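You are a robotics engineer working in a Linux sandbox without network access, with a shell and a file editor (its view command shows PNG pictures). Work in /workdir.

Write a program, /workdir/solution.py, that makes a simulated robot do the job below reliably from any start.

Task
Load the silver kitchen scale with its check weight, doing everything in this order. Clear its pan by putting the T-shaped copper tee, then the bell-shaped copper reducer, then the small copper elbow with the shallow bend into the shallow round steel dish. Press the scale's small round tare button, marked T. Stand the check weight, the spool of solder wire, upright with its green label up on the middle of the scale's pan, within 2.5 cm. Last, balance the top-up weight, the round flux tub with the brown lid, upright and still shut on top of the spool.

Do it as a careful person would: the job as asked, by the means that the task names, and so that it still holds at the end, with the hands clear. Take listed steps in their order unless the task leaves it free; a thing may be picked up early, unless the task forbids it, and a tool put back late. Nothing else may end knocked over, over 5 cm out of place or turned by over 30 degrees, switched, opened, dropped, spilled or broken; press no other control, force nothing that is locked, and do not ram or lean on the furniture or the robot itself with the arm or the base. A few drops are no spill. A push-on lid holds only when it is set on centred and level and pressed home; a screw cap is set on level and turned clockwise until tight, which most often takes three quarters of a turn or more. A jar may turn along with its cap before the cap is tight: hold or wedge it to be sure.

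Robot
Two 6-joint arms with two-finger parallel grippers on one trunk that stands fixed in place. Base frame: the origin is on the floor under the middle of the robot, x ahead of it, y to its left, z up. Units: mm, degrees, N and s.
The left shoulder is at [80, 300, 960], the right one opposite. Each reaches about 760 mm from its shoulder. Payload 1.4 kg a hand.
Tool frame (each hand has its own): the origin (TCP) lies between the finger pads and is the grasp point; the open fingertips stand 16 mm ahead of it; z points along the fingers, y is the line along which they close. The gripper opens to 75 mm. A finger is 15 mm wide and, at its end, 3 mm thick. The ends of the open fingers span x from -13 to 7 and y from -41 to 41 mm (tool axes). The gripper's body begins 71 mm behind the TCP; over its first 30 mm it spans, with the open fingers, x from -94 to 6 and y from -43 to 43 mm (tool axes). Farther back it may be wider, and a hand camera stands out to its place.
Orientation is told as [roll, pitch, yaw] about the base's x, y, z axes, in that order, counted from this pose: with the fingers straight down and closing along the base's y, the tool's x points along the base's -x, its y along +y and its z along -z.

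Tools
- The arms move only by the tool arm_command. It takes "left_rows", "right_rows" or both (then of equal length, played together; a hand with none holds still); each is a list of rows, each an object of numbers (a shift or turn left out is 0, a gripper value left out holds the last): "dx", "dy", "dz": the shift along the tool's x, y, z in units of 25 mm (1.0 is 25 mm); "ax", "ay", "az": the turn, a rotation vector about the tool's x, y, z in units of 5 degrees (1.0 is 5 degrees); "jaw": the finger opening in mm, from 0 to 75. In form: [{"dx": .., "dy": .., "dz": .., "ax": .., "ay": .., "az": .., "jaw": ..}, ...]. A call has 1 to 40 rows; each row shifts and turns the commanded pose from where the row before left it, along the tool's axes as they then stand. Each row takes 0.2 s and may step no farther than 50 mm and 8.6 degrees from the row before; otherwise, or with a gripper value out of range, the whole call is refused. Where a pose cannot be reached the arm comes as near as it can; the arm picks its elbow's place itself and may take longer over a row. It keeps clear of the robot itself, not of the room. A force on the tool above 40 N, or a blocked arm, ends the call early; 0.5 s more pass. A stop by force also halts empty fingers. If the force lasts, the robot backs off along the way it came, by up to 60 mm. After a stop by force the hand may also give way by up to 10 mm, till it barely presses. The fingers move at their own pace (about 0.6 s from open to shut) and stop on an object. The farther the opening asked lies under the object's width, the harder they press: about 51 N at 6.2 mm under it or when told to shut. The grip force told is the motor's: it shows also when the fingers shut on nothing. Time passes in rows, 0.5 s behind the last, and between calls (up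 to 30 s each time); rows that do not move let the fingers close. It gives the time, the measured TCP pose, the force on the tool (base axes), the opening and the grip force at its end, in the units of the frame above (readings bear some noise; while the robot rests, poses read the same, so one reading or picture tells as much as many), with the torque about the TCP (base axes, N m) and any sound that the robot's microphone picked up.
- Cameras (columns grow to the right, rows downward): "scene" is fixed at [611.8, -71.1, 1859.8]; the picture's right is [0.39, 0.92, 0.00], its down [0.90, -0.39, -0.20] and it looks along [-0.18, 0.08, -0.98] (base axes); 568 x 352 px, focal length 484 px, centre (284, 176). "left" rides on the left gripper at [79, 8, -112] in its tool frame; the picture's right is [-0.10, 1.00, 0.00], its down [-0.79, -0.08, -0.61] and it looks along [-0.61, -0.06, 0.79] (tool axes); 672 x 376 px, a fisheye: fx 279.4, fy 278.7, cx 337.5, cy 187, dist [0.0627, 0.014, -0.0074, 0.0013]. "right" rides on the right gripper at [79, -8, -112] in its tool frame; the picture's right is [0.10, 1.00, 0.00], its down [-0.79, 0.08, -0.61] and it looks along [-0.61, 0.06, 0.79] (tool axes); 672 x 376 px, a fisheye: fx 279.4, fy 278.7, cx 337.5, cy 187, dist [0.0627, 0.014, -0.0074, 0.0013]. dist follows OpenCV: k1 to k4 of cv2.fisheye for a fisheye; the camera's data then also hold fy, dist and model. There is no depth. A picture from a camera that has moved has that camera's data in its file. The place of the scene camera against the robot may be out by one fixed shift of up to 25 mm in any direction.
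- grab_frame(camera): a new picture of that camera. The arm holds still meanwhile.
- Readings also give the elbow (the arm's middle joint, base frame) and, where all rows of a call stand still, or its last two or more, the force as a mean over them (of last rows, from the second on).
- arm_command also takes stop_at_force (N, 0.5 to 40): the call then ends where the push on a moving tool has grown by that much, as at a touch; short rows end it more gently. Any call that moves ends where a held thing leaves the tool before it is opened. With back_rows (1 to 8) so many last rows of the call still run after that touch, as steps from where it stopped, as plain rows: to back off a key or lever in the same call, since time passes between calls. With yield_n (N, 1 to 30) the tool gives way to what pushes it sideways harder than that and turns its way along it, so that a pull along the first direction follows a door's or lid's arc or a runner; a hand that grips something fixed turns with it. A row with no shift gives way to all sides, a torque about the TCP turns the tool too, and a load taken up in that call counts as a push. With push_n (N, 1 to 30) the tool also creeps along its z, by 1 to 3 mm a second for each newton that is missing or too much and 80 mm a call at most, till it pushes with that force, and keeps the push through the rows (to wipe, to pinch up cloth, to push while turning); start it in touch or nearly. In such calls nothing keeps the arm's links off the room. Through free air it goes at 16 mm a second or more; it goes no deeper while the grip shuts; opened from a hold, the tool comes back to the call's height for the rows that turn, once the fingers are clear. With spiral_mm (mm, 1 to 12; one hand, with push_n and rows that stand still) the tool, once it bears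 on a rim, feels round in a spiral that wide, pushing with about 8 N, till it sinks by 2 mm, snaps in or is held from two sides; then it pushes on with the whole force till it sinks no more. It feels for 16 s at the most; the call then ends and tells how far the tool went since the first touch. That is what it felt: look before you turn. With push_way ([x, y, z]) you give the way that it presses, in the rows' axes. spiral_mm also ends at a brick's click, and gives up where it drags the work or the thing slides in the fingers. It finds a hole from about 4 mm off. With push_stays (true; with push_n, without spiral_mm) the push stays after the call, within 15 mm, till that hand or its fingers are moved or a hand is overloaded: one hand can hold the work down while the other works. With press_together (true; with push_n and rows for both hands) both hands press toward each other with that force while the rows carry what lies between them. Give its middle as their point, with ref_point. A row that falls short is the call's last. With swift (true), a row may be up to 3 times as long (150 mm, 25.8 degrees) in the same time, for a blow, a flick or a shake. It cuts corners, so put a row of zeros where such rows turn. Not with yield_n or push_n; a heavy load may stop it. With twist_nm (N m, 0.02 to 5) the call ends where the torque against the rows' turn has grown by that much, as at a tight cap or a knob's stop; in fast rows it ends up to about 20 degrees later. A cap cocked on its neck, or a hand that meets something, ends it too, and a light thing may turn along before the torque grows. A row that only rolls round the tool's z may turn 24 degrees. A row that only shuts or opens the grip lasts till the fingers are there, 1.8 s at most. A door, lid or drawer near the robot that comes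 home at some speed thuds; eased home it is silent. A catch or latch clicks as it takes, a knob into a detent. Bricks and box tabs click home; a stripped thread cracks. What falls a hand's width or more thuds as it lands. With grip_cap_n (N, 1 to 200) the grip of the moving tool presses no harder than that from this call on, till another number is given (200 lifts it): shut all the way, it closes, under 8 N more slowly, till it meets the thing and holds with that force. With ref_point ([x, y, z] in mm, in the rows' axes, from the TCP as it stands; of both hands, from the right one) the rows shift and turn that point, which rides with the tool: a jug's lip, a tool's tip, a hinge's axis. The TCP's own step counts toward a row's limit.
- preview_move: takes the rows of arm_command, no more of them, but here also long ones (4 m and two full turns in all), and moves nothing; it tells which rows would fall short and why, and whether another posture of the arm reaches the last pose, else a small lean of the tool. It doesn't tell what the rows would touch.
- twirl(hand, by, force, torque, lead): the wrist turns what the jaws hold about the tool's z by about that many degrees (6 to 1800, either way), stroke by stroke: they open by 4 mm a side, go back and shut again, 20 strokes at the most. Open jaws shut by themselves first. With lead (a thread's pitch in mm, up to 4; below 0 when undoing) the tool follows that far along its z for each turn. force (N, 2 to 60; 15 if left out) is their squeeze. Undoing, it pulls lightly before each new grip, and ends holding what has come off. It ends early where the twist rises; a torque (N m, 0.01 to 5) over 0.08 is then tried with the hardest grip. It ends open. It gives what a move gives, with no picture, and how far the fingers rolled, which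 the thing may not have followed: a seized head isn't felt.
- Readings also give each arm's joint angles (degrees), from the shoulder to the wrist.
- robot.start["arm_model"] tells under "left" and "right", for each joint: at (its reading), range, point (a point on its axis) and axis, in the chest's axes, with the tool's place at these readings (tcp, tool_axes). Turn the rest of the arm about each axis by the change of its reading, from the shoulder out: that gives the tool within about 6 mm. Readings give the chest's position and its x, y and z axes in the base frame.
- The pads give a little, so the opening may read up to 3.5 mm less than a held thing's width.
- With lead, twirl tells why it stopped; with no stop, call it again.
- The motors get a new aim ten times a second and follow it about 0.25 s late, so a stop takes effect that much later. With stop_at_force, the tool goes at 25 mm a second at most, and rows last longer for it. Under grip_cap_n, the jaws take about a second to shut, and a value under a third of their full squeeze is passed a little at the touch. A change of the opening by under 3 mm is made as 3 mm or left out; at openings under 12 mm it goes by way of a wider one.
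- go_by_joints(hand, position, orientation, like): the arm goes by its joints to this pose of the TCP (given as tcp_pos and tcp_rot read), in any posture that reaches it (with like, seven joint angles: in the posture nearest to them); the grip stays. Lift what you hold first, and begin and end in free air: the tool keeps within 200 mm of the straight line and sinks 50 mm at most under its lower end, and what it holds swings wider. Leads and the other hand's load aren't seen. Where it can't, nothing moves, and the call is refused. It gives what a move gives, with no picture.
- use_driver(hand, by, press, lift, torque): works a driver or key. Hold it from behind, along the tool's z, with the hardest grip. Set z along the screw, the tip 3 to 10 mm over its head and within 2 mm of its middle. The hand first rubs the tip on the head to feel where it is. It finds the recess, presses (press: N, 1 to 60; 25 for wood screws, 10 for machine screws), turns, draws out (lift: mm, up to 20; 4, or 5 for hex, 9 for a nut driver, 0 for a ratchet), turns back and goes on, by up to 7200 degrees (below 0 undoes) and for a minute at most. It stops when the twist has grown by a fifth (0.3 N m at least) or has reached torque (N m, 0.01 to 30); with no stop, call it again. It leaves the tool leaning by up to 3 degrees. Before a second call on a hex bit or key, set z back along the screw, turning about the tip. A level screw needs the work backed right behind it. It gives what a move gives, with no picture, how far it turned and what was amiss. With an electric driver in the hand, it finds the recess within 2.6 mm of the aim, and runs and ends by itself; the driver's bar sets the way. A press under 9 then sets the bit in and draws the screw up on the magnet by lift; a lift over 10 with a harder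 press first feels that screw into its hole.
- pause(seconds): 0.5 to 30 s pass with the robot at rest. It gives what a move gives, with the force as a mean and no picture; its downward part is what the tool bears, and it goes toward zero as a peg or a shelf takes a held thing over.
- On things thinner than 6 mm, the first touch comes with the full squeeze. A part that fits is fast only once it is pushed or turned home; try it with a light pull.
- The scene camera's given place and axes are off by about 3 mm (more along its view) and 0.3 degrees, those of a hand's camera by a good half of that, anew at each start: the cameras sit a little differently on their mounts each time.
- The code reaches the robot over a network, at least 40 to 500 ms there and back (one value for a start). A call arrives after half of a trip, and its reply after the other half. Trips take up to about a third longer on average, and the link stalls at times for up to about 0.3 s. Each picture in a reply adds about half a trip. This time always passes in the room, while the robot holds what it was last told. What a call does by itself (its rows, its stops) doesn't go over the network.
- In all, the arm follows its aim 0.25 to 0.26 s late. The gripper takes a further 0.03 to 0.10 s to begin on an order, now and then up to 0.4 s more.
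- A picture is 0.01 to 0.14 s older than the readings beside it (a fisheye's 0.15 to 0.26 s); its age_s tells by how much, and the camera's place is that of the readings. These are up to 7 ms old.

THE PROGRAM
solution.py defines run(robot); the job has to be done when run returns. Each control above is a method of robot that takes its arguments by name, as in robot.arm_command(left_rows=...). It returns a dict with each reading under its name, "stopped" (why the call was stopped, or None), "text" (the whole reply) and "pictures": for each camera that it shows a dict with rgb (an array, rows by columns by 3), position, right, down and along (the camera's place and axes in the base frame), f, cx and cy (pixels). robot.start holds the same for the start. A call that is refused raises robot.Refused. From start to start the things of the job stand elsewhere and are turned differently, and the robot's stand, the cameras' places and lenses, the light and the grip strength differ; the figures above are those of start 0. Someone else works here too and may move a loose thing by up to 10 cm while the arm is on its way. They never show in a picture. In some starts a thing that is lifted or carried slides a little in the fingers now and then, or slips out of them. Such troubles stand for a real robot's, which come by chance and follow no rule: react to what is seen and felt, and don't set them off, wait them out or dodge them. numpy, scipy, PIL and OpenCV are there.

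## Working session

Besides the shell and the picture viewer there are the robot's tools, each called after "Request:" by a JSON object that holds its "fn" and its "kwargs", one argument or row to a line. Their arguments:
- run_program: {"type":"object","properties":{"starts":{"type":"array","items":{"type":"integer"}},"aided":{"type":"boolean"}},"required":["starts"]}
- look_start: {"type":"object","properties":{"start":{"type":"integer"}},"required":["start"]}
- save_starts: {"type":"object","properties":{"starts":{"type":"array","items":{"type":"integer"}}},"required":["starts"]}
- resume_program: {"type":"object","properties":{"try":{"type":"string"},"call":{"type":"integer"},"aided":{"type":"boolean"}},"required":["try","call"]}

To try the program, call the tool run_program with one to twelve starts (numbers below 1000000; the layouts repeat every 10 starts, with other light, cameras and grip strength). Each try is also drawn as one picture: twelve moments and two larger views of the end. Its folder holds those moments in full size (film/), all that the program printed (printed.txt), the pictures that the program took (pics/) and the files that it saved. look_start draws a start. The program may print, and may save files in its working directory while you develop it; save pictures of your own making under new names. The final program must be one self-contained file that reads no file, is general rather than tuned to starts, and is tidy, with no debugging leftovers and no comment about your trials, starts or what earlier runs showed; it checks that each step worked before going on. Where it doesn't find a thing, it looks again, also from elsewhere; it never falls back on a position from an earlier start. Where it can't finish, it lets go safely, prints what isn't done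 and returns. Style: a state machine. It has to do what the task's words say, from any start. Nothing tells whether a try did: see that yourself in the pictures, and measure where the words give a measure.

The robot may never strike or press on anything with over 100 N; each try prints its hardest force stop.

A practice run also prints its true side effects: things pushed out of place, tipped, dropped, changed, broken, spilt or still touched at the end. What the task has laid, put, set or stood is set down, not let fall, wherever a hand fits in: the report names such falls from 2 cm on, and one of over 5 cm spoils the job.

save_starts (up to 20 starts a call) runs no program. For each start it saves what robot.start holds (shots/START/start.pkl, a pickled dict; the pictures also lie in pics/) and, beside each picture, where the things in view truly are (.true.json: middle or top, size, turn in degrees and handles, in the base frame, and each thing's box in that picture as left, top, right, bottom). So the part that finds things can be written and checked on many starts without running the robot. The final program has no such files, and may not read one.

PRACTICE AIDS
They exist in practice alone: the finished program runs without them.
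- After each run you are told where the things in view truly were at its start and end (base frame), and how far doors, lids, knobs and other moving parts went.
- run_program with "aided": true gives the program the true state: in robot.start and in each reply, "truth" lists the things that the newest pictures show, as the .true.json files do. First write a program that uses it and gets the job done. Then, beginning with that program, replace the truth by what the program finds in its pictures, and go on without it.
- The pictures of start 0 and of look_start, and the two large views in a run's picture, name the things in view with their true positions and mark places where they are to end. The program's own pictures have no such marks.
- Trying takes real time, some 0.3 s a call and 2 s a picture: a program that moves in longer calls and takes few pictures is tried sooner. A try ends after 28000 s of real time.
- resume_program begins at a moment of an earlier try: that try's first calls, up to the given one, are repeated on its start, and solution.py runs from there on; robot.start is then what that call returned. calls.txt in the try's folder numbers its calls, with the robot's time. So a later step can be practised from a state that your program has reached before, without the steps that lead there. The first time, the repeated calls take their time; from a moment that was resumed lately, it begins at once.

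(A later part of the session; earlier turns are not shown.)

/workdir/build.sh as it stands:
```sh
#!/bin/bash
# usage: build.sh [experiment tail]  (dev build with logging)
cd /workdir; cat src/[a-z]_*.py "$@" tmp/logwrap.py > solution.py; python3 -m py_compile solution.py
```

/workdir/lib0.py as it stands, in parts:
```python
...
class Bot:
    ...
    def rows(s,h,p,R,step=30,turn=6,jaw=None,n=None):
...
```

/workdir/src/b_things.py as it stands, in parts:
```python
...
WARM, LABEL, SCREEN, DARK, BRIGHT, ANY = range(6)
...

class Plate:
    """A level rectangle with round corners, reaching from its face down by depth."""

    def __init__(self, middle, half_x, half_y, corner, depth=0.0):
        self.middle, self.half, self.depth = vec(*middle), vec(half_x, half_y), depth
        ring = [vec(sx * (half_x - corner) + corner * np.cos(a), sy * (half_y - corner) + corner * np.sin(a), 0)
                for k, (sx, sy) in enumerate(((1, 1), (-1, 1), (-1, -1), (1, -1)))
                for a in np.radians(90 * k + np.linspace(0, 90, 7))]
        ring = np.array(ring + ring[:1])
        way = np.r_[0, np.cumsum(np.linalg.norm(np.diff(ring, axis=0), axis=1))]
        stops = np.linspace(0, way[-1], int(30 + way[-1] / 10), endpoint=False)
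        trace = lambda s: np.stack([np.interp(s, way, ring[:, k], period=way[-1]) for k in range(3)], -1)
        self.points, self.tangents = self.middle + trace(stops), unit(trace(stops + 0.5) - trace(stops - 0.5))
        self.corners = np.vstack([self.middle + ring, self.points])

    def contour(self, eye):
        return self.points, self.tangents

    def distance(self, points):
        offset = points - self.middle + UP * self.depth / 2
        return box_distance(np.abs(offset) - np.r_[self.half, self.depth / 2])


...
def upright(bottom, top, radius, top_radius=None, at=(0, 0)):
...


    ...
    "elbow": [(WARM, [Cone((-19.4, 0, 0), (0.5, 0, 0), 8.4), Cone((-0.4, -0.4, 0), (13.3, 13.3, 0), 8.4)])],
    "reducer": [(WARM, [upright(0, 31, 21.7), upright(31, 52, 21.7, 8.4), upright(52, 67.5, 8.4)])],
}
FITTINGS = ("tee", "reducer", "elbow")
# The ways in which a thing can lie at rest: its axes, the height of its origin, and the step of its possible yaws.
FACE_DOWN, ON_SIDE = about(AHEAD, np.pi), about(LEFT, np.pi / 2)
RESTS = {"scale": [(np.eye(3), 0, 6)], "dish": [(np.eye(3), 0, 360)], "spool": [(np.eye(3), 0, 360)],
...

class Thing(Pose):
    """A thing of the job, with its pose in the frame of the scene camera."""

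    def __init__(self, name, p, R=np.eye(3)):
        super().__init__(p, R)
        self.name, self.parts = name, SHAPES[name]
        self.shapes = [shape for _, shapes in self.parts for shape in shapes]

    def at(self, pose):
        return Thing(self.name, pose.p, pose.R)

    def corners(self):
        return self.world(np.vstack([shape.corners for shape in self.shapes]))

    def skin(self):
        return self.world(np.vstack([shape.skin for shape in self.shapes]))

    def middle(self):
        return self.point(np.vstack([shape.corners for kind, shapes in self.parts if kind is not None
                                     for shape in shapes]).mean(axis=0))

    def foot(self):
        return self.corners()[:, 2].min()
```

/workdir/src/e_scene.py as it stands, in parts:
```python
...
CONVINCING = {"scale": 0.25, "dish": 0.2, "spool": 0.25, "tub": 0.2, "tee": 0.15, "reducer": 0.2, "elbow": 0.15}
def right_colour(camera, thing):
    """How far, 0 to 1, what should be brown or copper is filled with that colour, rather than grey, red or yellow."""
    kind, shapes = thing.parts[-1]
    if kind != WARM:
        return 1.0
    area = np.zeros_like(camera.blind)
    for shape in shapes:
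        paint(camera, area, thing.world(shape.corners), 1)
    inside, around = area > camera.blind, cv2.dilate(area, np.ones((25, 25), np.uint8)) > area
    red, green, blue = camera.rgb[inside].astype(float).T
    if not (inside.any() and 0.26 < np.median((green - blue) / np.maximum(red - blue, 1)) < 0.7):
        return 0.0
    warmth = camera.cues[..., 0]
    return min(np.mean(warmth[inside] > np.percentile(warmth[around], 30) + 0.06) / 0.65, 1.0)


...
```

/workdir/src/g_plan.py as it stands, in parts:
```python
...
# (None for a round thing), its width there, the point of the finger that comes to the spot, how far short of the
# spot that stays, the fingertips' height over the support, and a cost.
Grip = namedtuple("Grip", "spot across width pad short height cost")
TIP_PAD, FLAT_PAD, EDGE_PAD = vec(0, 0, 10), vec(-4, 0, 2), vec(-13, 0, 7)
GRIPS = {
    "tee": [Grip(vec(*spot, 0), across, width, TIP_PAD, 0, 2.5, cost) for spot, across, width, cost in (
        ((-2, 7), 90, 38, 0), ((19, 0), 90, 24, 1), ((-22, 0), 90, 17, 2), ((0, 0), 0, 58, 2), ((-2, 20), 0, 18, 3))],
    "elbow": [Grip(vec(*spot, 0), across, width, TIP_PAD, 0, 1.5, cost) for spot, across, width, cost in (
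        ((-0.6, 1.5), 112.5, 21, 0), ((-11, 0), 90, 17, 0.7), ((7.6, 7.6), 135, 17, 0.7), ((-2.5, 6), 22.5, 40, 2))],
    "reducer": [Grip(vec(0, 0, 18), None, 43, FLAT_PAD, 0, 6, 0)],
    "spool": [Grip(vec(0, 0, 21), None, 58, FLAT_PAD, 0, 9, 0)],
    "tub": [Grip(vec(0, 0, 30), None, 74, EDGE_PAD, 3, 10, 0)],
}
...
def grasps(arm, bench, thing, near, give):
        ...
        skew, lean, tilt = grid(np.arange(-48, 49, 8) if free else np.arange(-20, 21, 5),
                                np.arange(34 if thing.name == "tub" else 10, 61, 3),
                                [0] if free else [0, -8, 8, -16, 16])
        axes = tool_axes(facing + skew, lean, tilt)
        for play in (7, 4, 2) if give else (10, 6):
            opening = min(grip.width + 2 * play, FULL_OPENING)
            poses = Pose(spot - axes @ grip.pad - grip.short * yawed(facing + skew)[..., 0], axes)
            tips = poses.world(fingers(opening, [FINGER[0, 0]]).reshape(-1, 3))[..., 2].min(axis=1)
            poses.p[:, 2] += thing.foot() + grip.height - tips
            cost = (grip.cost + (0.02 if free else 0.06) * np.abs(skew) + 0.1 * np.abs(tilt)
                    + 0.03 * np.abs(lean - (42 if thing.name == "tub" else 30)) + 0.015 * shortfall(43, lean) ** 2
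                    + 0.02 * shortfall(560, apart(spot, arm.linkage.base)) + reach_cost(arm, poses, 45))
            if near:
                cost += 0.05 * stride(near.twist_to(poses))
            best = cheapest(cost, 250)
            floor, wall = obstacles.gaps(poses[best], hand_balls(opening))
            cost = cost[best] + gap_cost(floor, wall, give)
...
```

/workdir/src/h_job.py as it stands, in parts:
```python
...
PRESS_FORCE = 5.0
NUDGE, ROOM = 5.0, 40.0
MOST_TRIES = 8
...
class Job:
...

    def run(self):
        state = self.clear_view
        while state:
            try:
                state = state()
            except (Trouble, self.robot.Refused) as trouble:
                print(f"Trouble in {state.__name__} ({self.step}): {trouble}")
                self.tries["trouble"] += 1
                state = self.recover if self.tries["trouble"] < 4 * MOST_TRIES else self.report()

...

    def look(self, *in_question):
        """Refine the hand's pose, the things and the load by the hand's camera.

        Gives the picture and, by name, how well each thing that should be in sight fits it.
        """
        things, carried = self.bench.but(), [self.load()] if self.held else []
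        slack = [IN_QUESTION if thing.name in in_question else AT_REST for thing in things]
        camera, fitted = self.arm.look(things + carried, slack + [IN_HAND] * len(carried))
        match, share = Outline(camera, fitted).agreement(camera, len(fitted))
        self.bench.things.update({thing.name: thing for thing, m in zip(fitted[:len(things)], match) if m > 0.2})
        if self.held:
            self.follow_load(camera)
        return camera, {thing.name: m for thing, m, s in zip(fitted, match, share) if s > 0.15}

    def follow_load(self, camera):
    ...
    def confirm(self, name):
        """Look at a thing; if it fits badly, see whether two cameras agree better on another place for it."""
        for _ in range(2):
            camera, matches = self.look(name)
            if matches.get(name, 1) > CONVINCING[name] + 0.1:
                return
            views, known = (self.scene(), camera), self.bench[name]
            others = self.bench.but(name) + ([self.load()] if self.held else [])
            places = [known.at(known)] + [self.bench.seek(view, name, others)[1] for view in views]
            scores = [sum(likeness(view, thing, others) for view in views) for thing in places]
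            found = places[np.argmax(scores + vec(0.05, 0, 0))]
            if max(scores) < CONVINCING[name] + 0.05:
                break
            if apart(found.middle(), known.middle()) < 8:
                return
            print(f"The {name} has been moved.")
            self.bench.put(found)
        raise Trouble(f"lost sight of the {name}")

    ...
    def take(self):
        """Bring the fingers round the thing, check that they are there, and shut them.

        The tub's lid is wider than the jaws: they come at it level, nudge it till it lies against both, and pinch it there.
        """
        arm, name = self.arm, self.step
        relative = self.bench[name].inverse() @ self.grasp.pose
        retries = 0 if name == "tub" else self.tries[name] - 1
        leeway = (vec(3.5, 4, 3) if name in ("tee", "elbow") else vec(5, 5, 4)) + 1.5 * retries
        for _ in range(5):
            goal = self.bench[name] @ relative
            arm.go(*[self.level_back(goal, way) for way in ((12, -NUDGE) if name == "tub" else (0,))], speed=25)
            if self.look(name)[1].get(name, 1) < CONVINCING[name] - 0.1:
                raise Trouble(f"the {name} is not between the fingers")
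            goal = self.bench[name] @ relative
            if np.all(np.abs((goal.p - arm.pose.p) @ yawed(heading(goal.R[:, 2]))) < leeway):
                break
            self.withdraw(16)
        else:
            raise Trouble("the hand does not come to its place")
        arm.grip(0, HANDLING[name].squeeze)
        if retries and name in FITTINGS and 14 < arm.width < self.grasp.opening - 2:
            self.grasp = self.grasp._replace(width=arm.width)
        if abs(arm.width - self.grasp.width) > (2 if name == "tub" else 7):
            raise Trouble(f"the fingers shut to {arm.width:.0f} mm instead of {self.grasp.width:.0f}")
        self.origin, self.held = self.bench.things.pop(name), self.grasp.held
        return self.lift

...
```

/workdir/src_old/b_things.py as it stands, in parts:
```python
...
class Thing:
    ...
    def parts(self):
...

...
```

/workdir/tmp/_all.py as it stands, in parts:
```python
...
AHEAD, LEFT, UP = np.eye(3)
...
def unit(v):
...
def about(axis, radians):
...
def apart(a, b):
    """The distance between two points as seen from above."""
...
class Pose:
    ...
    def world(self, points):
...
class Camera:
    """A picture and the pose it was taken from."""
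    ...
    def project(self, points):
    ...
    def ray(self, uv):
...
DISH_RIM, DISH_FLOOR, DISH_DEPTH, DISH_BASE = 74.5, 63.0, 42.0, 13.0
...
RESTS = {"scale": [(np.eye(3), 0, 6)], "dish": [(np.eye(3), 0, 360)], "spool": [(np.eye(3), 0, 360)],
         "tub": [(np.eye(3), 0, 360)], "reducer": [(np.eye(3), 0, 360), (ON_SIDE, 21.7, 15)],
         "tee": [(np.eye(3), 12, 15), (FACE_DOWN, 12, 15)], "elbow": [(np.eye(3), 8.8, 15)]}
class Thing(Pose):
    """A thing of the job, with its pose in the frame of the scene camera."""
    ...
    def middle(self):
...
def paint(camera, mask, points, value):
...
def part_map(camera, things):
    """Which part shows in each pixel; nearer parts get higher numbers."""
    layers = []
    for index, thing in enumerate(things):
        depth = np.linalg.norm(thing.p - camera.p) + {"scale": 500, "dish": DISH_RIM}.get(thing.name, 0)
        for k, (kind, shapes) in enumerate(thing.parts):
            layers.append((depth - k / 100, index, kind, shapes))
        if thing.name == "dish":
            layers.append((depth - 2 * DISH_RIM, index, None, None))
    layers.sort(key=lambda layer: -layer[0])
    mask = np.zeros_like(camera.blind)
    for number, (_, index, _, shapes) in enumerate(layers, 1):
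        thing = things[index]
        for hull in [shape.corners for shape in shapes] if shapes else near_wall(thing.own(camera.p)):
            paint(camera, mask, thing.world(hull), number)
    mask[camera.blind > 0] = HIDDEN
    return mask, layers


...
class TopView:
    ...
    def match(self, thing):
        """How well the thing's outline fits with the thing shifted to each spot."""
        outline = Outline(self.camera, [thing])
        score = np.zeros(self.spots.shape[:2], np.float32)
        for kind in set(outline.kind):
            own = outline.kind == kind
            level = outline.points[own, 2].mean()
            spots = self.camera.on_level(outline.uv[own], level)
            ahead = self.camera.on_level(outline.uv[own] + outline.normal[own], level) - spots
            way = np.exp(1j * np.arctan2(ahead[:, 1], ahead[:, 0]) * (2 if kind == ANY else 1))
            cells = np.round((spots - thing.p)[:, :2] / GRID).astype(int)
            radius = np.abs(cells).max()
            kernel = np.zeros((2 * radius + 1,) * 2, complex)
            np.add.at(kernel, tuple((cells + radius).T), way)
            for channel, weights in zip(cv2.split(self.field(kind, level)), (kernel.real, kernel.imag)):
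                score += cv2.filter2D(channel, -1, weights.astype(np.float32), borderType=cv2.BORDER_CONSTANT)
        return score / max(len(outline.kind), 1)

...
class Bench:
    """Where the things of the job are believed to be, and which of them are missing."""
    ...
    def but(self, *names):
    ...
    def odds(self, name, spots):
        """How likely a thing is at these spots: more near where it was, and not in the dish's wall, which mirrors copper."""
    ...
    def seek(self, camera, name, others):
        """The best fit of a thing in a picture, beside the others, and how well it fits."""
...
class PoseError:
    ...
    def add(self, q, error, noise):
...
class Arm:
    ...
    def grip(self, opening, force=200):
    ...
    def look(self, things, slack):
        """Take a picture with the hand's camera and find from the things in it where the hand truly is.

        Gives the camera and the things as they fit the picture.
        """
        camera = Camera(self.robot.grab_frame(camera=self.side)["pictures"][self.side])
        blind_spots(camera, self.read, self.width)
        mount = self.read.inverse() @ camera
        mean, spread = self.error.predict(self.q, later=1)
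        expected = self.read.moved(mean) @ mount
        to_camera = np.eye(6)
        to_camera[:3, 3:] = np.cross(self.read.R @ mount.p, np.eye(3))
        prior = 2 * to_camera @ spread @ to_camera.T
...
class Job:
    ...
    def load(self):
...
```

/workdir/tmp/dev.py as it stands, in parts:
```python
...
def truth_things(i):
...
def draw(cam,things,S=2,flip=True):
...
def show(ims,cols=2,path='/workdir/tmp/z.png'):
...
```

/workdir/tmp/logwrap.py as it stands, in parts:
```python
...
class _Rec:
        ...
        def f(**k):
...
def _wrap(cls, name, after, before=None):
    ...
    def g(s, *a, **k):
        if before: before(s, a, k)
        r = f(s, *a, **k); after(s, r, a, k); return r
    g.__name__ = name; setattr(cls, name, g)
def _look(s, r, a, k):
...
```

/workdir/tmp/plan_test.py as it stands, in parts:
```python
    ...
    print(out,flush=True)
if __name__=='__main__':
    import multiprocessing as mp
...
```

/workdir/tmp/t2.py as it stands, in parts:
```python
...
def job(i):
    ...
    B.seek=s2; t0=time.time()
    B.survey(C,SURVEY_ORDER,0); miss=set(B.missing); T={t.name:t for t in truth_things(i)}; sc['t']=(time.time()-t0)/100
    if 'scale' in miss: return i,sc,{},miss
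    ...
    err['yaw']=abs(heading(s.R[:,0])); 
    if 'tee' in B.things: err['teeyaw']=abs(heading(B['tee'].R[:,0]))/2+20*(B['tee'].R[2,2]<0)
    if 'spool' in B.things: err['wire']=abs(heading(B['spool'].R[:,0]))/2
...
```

View /workdir/tmp/z.png

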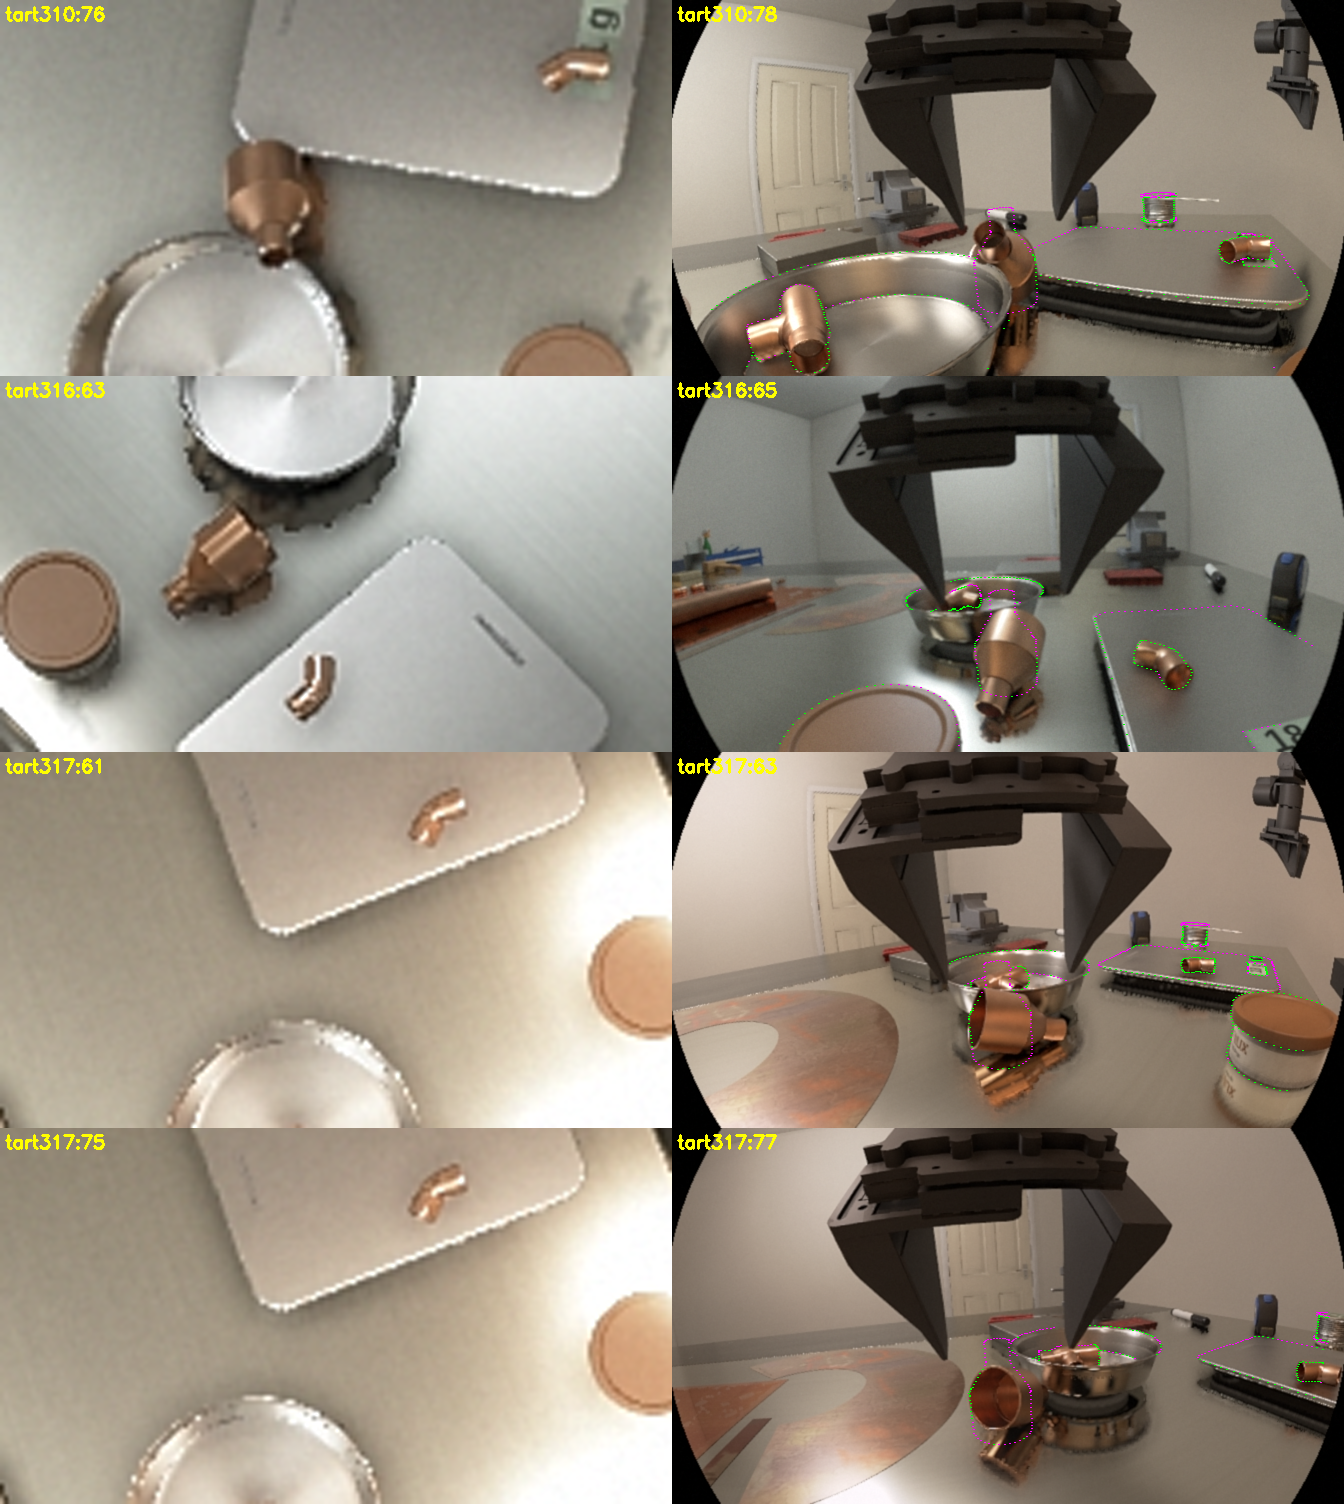

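```bash
cd /workdir; python3 - <<'E'
def sub(path, old, new):
    s=open(path).read(); assert s.count(old)==1,(path,old,s.count(old)); open(path,'w').write(s.replace(old,new))
S='src/e_scene.py'; C='src/c_fit.py'
sub(S,'''        for kind in set(outline.kind):
            own = outline.kind == kind
''','''        steep = self.camera.ray(outline.uv)[:, 2] < -0.2
        for kind in set(outline.kind[steep]):
            own = steep & (outline.kind == kind)
''')
sub(C,'''    """Which part shows in each pixel; nearer parts get higher numbers."""
    layers = []
    for index, thing in enumerate(things):
        depth = np.linalg.norm(thing.p - camera.p) + {"scale": 500, "dish": DISH_RIM}.get(thing.name, 0)
        for k, (kind, shapes) in enumerate(thing.parts):
            layers.append((depth - k / 100, index, kind, shapes))
        if thing.name == "dish":
            layers.append((depth - 2 * DISH_RIM, index, None, None))
    layers.sort(key=lambda layer: -layer[0])
''','''    """Which part shows in each pixel; nearer parts get higher numbers, and the dish goes with what is in it."""
    layers, dishes = [], [thing.p + UP * DISH_DEPTH for thing in things if thing.name == "dish"]
    for index, thing in enumerate(things):
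        group = next((dish for dish in dishes if apart(dish, thing.p) < DISH_FLOOR), thing.p)
        depth, own_depth = np.linalg.norm([group - camera.p, thing.p - camera.p], axis=1)
        order = {"scale": (np.inf, 0), "dish": (depth, np.inf)}.get(thing.name, (depth, own_depth))
        layers += [((*order, -k), index, kind, shapes) for k, (kind, shapes) in enumerate(thing.parts)]
        if thing.name == "dish":
            layers.append(((depth, 0, 0), index, None, None))
    layers.sort(key=lambda layer: layer[0], reverse=True)
''')
E
cd tmp; cat > t8.py <<'E'
from dev import *
import _all
R0=RESTS['reducer']
def explained(camera,thing):
    area=np.zeros_like(camera.blind)
    for s in thing.shapes: paint(camera,area,thing.world(s.corners),1)
    around=cv2.dilate(area,np.ones((25,25),np.uint8))>area; w=camera.cues[...,0]; W=w>np.percentile(w[around],30)+0.06
    return (W&(area>0)).sum(),area.sum()
def job(a):
    run,i=a.split(':'); i=int(i); L,K=load(run); B=Bench(); B.missing=set()
    nxt=[j for j in K if j>i]
    for t in K[min(nxt)][5]: B.things[t[0]]=Thing(*t)
    if run=='031_start403' and i==53: B['reducer'].p[:2]=(440,200)
    B.missing.add('reducer'); c=Camera(L[i][2]['pictures']['scene']); out=a; ims=[]
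    for r in R0:
        RESTS['reducer']=[r]; s,t=B.seek(c,'reducer',B.but('reducer')); s/=B.odds('reducer',t.p); out+=f'  {s:.2f} {explained(c,t)}'.replace('np.int64','').replace('np.uint64','')
        im=draw(c,[t],4); u,v=np.int32(c.project(t.middle())*4); ims.append(im[v-90:v+90,u-90:u+90])
    print(out,flush=True); return ims
if __name__=='__main__':
    import multiprocessing as mp
    A='031_start403:53,032_start316:63,032_start317:61,032_start317:75,032_start310:76,030_start302:56,031_start403:39,031_start419:37,030_start307:93,030_start301:33,030_start307:126,030_start301:72'.split(',')
    cv2.setNumThreads(1); show(sum(mp.Pool(2).map(job,A,1),[]),8)
E
python3 t8.py
```

```text
032_start316:63  0.54 ((348), (348))  0.51 ((434), (438))
031_start403:53  0.52 ((419), (474))  0.50 ((563), (649))
032_start317:61  0.56 ((340), (343))  0.55 ((488), (490))
032_start317:75  0.46 ((336), (346))  0.48 ((466), (495))
032_start310:76  0.45 ((396), (401))  0.39 ((458), (537))
030_start302:56  0.50 ((247), (281))  0.56 ((330), (361))
031_start403:39  0.69 ((447), (465))  0.27 ((458), (672))
031_start419:37  0.57 ((238), (261))  0.30 ((238), (361))
030_start301:33  0.60 ((319), (334))  0.30 ((321), (468))
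030_start307:93  0.61 ((420), (439))  0.51 ((493), (534))
030_start307:126  0.55 ((437), (450))  0.45 ((516), (533))
030_start301:72  0.73 ((359), (391))  0.44 ((428), (562))
```

View /workdir/tmp/z.png

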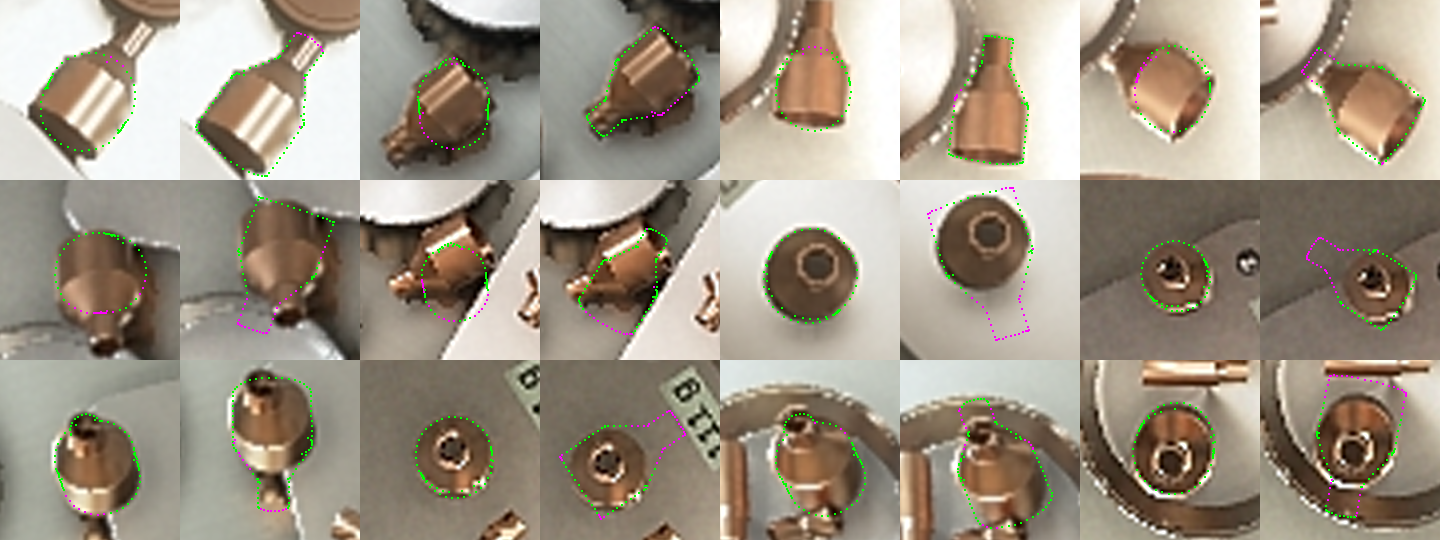

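```bash
cd /workdir; python3 - <<'E'
def sub(path, old, new):
    s=open(path).read(); assert s.count(old)==1,(path,old,s.count(old)); open(path,'w').write(s.replace(old,new))
S='src/e_scene.py'; B='src/b_things.py'
sub(B,'''upright(52, 67.5, 8.4)])],''','''upright(52, 67.5, 8.4)]),
                (DARK, [upright(67.5, 67.6, 6.5)])],''')
sub(S,'''    kind, shapes = thing.parts[-1]
    if kind != WARM:
        return 1.0
''','''    shapes = dict(thing.parts).get(WARM)
    if not shapes:
        return 1.0
''')
E
cd tmp; python3 t8.py
```

```text
032_start316:63  0.42 ((344), (344))  0.47 ((424), (433))
031_start403:53  0.43 ((421), (479))  0.45 ((564), (648))
032_start317:61  0.45 ((340), (344))  0.49 ((488), (489))
032_start317:75  0.39 ((334), (344))  0.45 ((465), (494))
032_start310:76  0.40 ((393), (403))  0.37 ((454), (542))
030_start302:56  0.44 ((254), (284))  0.52 ((325), (363))
031_start403:39  0.69 ((446), (461))  0.25 ((457), (668))
031_start419:37  0.60 ((237), (259))  0.26 ((245), (364))
030_start301:33  0.61 ((314), (333))  0.29 ((322), (475))
030_start307:93  0.56 ((414), (433))  0.42 ((488), (530))
030_start301:72  0.75 ((359), (391))  0.36 ((429), (563))
030_start307:126  0.53 ((439), (449))  0.41 ((515), (529))
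```

View /workdir/tmp/z.png

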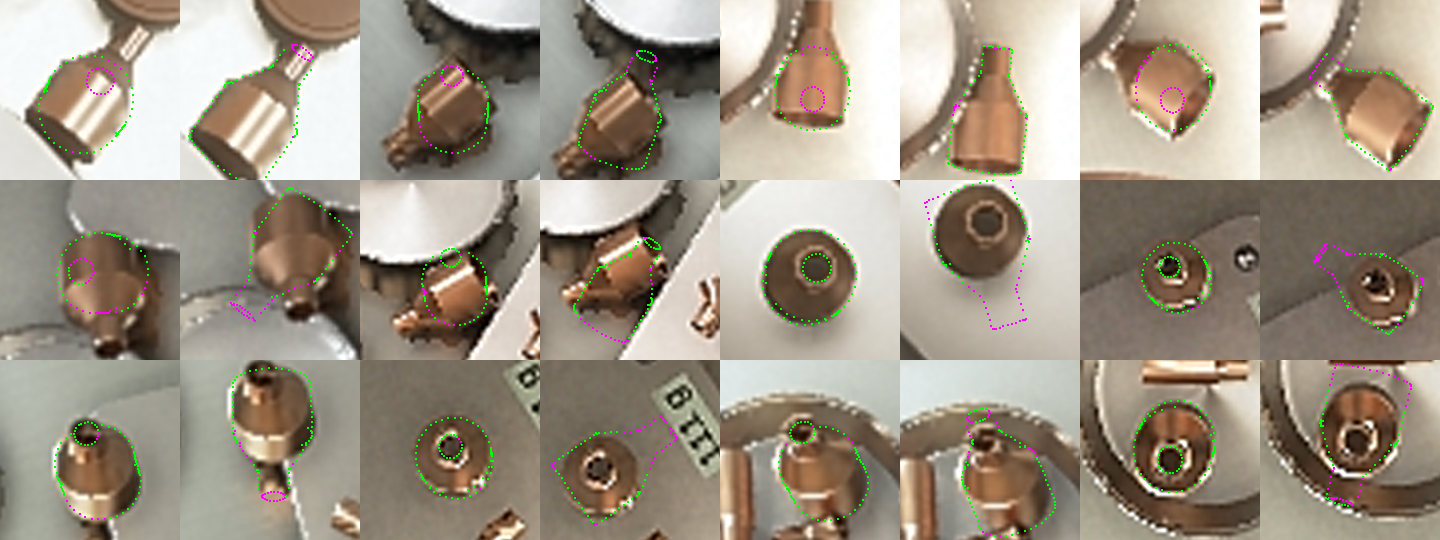

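```bash
cd /workdir; python3 - <<'E'
def sub(path, old, new):
    s=open(path).read(); assert s.count(old)==1,(path,old,s.count(old)); open(path,'w').write(s.replace(old,new))
S='src/e_scene.py'; B='src/b_things.py'; G='src/g_plan.py'; J='src/h_job.py'
sub(B,'(DARK, [upright(67.5, 67.6, 6.5)])','(DARK, [Mouth((0, 0, 67.5), (0, 0, 67.6), 6.5)])')
sub(B,'''class Plate:''','''class Mouth(Cone):
    """The opening of a tube, which looks dark only from in front."""

    def contour(self, eye):
        in_front = unit(eye - self.a) @ self.axis > 0.85
        return [rows if in_front else rows[:0] for rows in super().contour(eye)]


class Plate:''')
s=open(B).read(); i=s.index('FACE_DOWN, ON_SIDE'); j=s.index('class Thing')
open(B,'w').write(s[:i]+'''STANDING = np.eye(3), 0, 360
RESTS = {"dish": [STANDING], "spool": [STANDING], "tub": [STANDING], "elbow": [(np.eye(3), 8.8, 15)],
         "reducer": [STANDING, (about(LEFT, np.pi / 2), 21.7, 15)],
         "tee": [(about(AHEAD, np.radians(roll)), 12, 15) for roll in (0, 180, 52, 128)]}


'''+s[j:])
sub(G,"# spot that stays, the fingertips' height over the support, and a cost.","# spot that stays, how far the fingertips reach below it, and a cost.")
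sub(G,'short height cost','short depth cost')
sub(G,'TIP_PAD, 0, 2.5, cost','TIP_PAD, 0, 9.8, cost')
sub(G,'TIP_PAD, 0, 1.5, cost','TIP_PAD, 0, 6.9, cost')
sub(G,'FLAT_PAD, 0, 6, 0','FLAT_PAD, 0, 12, 0')
sub(G,'FLAT_PAD, 0, 9, 0','FLAT_PAD, 0, 12, 0')
sub(G,'EDGE_PAD, 3, 10, 0','EDGE_PAD, 3, 20, 0')
sub(G,'thing.foot() + grip.height - tips','spot[2] - grip.depth - tips')
sub(G,'((-2, 20), 0, 18, 3))','((-2, 20), 0, 18, 2))')
sub(J,'5.0, 40.0','5.0, 54.0')
sub(J,'''    def look(self, *in_question):
        """Refine the hand's pose, the things and the load by the hand's camera.

        Gives the picture and, by name, how well each thing that should be in sight fits it.
        """
''','''    def look(self, name=None):
        """Refine the hand's pose, the things and the load by the hand's camera.

        Gives the picture, and how sure it is that the named thing is where it should be. A fitting that has
        fallen may lie askew, so for it the colour is enough.
        """
''')
sub(J,'IN_QUESTION if thing.name in in_question else','IN_QUESTION if thing.name == name else')
sub(J,'''        return camera, {thing.name: m for thing, m, s in zip(fitted, match, share) if s > 0.15}
''','''        sureness = next((m for thing, m, s in zip(fitted, match, share) if thing.name == name and s > 0.15), 1)
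        if name in FITTINGS and self.tries[name] > 1:
            sureness = max(sureness, 0.35 * right_colour(camera, self.bench[name]))
        return camera, sureness
''')
sub(J,'''            camera, matches = self.look(name)
            if matches.get(name, 1) > CONVINCING[name] + 0.1:''','''            camera, sureness = self.look(name)
            if sureness > CONVINCING[name] + 0.1:''')
sub(J,'self.look(name)[1].get(name, 1) <','self.look(name)[1] <')
sub(J,'''    def run(self):
        state''','''    def run(self):
        """Go from state to state; whatever goes wrong in one, recover and start afresh from what is then seen."""
        state''')
sub(J,'except (Trouble, self.robot.Refused) as trouble:','except Exception as trouble:')
sub('tmp/logwrap.py','''        r = f(s, *a, **k); after(s, r, a, k); return r
''','''        try: r = f(s, *a, **k)
        except Exception as e:
            if cls is Job and not isinstance(e, Trouble): print('BUG', _tb.format_exc())
            raise
        after(s, r, a, k); return r
''')
E
cd tmp; python3 - <<'E'
from dev import *
for t in truth_things(0): print(t.name, t.foot()-t.p[2], t.middle()-t.p)
E
python3 t8.py;  python3 t3.py L $(cd ../runs; ls -d 032_* 030_start30[3670] 029_start208)
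```

```text
scale 16.0 [-40.8  -9.9  17.2]
dish 12.899999999999977 [ 0.   0.  27.4]
spool 0.0 [ 0.  0. 26.]
tub 0.0 [ 0.   0.  24.3]
tee -12.388165677594543 [-6.8  3.1 -0.5]
elbow -8.399999999999977 [-1.5  3.2  0. ]
reducer 0.0 [ 0.   0.  41.9]
032_start316:63  0.42 ((344), (344))  0.51 ((440), (440))
031_start403:53  0.43 ((421), (479))  0.50 ((562), (648))
032_start317:61  0.45 ((340), (344))  0.54 ((485), (489))
032_start317:75  0.39 ((334), (344))  0.47 ((466), (495))
032_start310:76  0.40 ((393), (403))  0.39 ((458), (537))
030_start302:56  0.44 ((254), (284))  0.52 ((337), (357))
031_start403:39  0.69 ((446), (461))  0.29 ((468), (676))
031_start419:37  0.60 ((237), (259))  0.31 ((245), (366))
030_start307:93  0.56 ((414), (433))  0.50 ((488), (529))
030_start301:33  0.61 ((314), (333))  0.31 ((316), (472))
030_start301:72  0.75 ((359), (391))  0.42 ((428), (566))
030_start307:126  0.53 ((439), (449))  0.43 ((508), (542))
030_start300
  19 tee sca67 dis78 tub77 red68 elb74 tee52(d7) spo72
030_start303
  19 tee sca62 dis63 tub72 red54 elb69 tee43(d24) spo66
029_start208
  17 tee sca64 dis85 tub69 red62 elb77 tee53(d31) spo73
  29 tee sca64 dis84 tub69 red65 elb79 tee52(d29) spo73
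  42 tee sca64 dis85 tub69 red66 elb78 tee53(d31) spo74
030_start306
  19 tee sca67 dis91 tub70 red86 elb76 tee42(d22) spo72
  48 tee sca68 dis81(d11) tub72 red86 elb76 tee51(d23) spo72
030_start307
  19 tee sca62 dis79 tub69 red66 elb78 tee60(d15) spo76
  93 reducer sca57 dis75 tub68 tee52 elb77 red56(d6) spo76
  126 elbow sca57 dis74 tub69 red71 tee59 elb56(d63) spo75
  152 spool sca57 dis74 tub68 red68 tee59 elb77 spo43(d28)
  222 tub sca57 dis73 red68 tee58 elb76 tub0 spo75{'tub'}
032_start310
  19 tee sca57 dis76 tub68 red61 elb51(d70) tee48(d29) spo71
  42 tee sca58 dis76 tub67 red60 elb72 tee49(d14) spo70
  76 reducer sca60 dis80 tub67 tee61 elb71 red40(d11) spo73
032_start311
  19 tee sca63 dis83 tub80 red77 elb83 tee59(d10) spo73
032_start312
  19 tee sca67 dis87 tub68 red68 elb77 tee53(d10) spo70
032_start313
  19 tee sca50 dis83 tub75 red91 elb84 tee45(d36) spo73
  71 elbow sca50 dis81 tub75 red87 tee64 elb61 spo73
032_start316
  19 tee sca69 dis89 tub74 red80 elb80 tee46(d44) spo66
  63 reducer sca67 dis86 tub74 tee67 elb79 red48(d50) spo66
032_start317
  19 tee sca60 dis66 tub63 red67 elb61 tee44(d32) spo67
  61 reducer sca59 dis63 tub63 tee55 elb61 red38(d140) spo66
  75 reducer sca59 dis49(d23) tub63 tee55(d23) elb60 red47(d43) spo67
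```

View /workdir/tmp/z0.png

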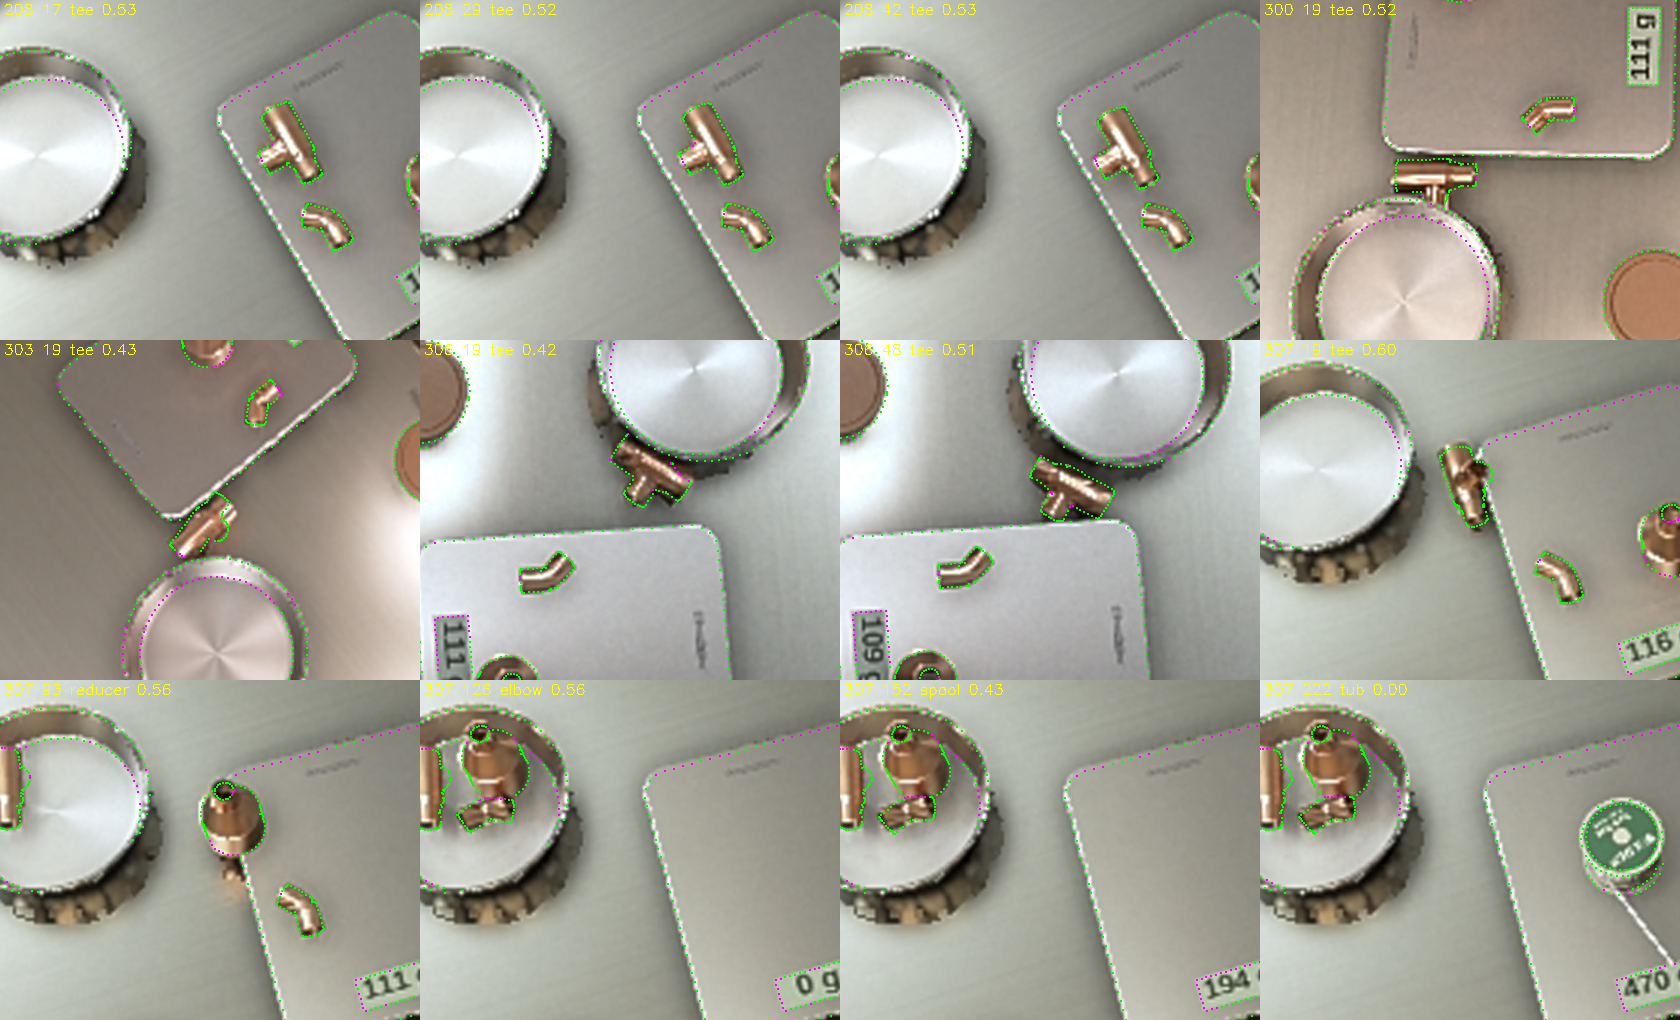

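```bash
cd /workdir/tmp; sed -i "s/20\*(B\['tee'\].R\[2,2\]<0)/20*(B['tee'].R[2,2]<0.9)+40*(B['reducer'].R[2,2]<0.9)/; s/B.survey(C,SURVEY_ORDER,0)/B.survey(C,[n for n in SURVEY_ORDER if n!='spool']+['spool'])/" t2.py; time timeout 570 python3 t2.py; cd ..; ./build.sh tmp/ex_gap.py
```

```text
scale 0.25 [(40, 139), (46, 19), (48, 106), (49, 2), (49, 118)] median 61
dish 0.2 [(37, 103), (37, 157), (41, 133), (42, 13), (42, 135)] median 56
spool 0.25 [(38, 118), (39, 9), (41, 149), (42, 17), (42, 133)] median 50
tub 0.2 [(8, 101), (10, 131), (19, 123), (21, 113), (23, 121)] median 47
reducer 0.2 [(36, 103), (39, 133), (42, 135), (43, 1), (43, 11)] median 58
tee 0.15 [(33, 1), (34, 103), (35, 133), (36, 157), (38, 158)] median 50
elbow 0.15 [(40, 1), (41, 103), (43, 133), (45, 135), (46, 157)] median 61
t None [(8, 4), (8, 5), (8, 13), (8, 158), (9, 0)] median 9
1 {} {'tub'} {'scale': 60, 'dish': 45, 'tub': 27, 'reducer': 43, 'tee': 33, 'elbow': 40, 'spool': 45, 't': 9}
8 {'teeyaw': 21} set() {'scale': 54, 'dish': 54, 'tub': 50, 'reducer': 62, 'tee': 57, 'elbow': 64, 'spool': 58, 't': 9}
13 {} {'tub'} {'scale': 54, 'dish': 42, 'tub': 28, 'reducer': 54, 'tee': 39, 'elbow': 51, 'spool': 44, 't': 8}
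15 {'teeyaw': 21} set() {'scale': 57, 'dish': 55, 'tub': 49, 'reducer': 62, 'tee': 60, 'elbow': 68, 'spool': 49, 't': 9}
17 {'teeyaw': 21} set() {'scale': 59, 'dish': 62, 'tub': 51, 'reducer': 66, 'tee': 49, 'elbow': 55, 'spool': 42, 't': 9}
18 {'teeyaw': 20} set() {'scale': 58, 'dish': 54, 'tub': 54, 'reducer': 63, 'tee': 52, 'elbow': 66, 'spool': 50, 't': 9}
101 {} {'tub'} {'scale': 71, 'dish': 65, 'tub': 8, 'reducer': 60, 'tee': 56, 'elbow': 66, 'spool': 52, 't': 9}
103 {'scale': 8} {'tub'} {'scale': 56, 'dish': 37, 'tub': 28, 'reducer': 36, 'tee': 34, 'elbow': 41, 'spool': 46, 't': 9}
108 {'teeyaw': 21} set() {'scale': 58, 'dish': 53, 'tub': 53, 'reducer': 58, 'tee': 53, 'elbow': 64, 'spool': 52, 't': 9}
109 {'teeyaw': 21} set() {'scale': 50, 'dish': 54, 'tub': 50, 'reducer': 65, 'tee': 55, 'elbow': 64, 'spool': 46, 't': 10}
113 {} {'tub'} {'scale': 63, 'dish': 46, 'tub': 21, 'reducer': 58, 'tee': 45, 'elbow': 52, 'spool': 44, 't': 9}
120 {'dish': 9} set() {'scale': 50, 'dish': 55, 'tub': 49, 'reducer': 57, 'tee': 54, 'elbow': 64, 'spool': 52, 't': 9}
121 {'teeyaw': 21} {'tub'} {'scale': 59, 'dish': 57, 'tub': 23, 'reducer': 67, 'tee': 60, 'elbow': 70, 'spool': 54, 't': 9}
123 {} {'tub'} {'scale': 64, 'dish': 43, 'tub': 19, 'reducer': 47, 'tee': 41, 'elbow': 47, 'spool': 44, 't': 9}
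124 {'teeyaw': 21} set() {'scale': 60, 'dish': 58, 'tub': 46, 'reducer': 60, 'tee': 50, 'elbow': 58, 'spool': 50, 't': 10}
130 {'teeyaw': 22} set() {'scale': 58, 'dish': 58, 'tub': 51, 'reducer': 62, 'tee': 55, 'elbow': 66, 'spool': 52, 't': 9}
131 {} {'tub'} {'scale': 70, 'dish': 50, 'tub': 10, 'reducer': 52, 'tee': 50, 'elbow': 58, 'spool': 52, 't': 9}
132 {'teeyaw': 21} set() {'scale': 67, 'dish': 62, 'tub': 43, 'reducer': 55, 'tee': 53, 'elbow': 64, 'spool': 53, 't': 9}
136 {'teeyaw': 21} set() {'scale': 65, 'dish': 60, 'tub': 52, 'reducer': 65, 'tee': 53, 'elbow': 64, 'spool': 48, 't': 9}
140 {'dish': 10, 'spool': 8, 'scale': 8, 'teeyaw': 22} set() {'scale': 52, 'dish': 56, 'tub': 53, 'reducer': 62, 'tee': 58, 'elbow': 70, 'spool': 49, 't': 9}
144 {'teeyaw': 21} set() {'scale': 49, 'dish': 61, 'tub': 52, 'reducer': 71, 'tee': 51, 'elbow': 71, 'spool': 50, 't': 9}
148 {'teeyaw': 21} set() {'scale': 66, 'dish': 55, 'tub': 47, 'reducer': 51, 'tee': 52, 'elbow': 60, 'spool': 53, 't': 9}
150 {'teeyaw': 21} set() {'scale': 61, 'dish': 62, 'tub': 53, 'reducer': 56, 'tee': 57, 'elbow': 68, 'spool': 52, 't': 9}
159 {'teeyaw': 21} set() {'scale': 53, 'dish': 60, 'tub': 49, 'reducer': 64, 'tee': 50, 'elbow': 63, 'spool': 50, 't': 9}
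real	6m3.937s
user	11m50.042s
sys	0m1.226s
```

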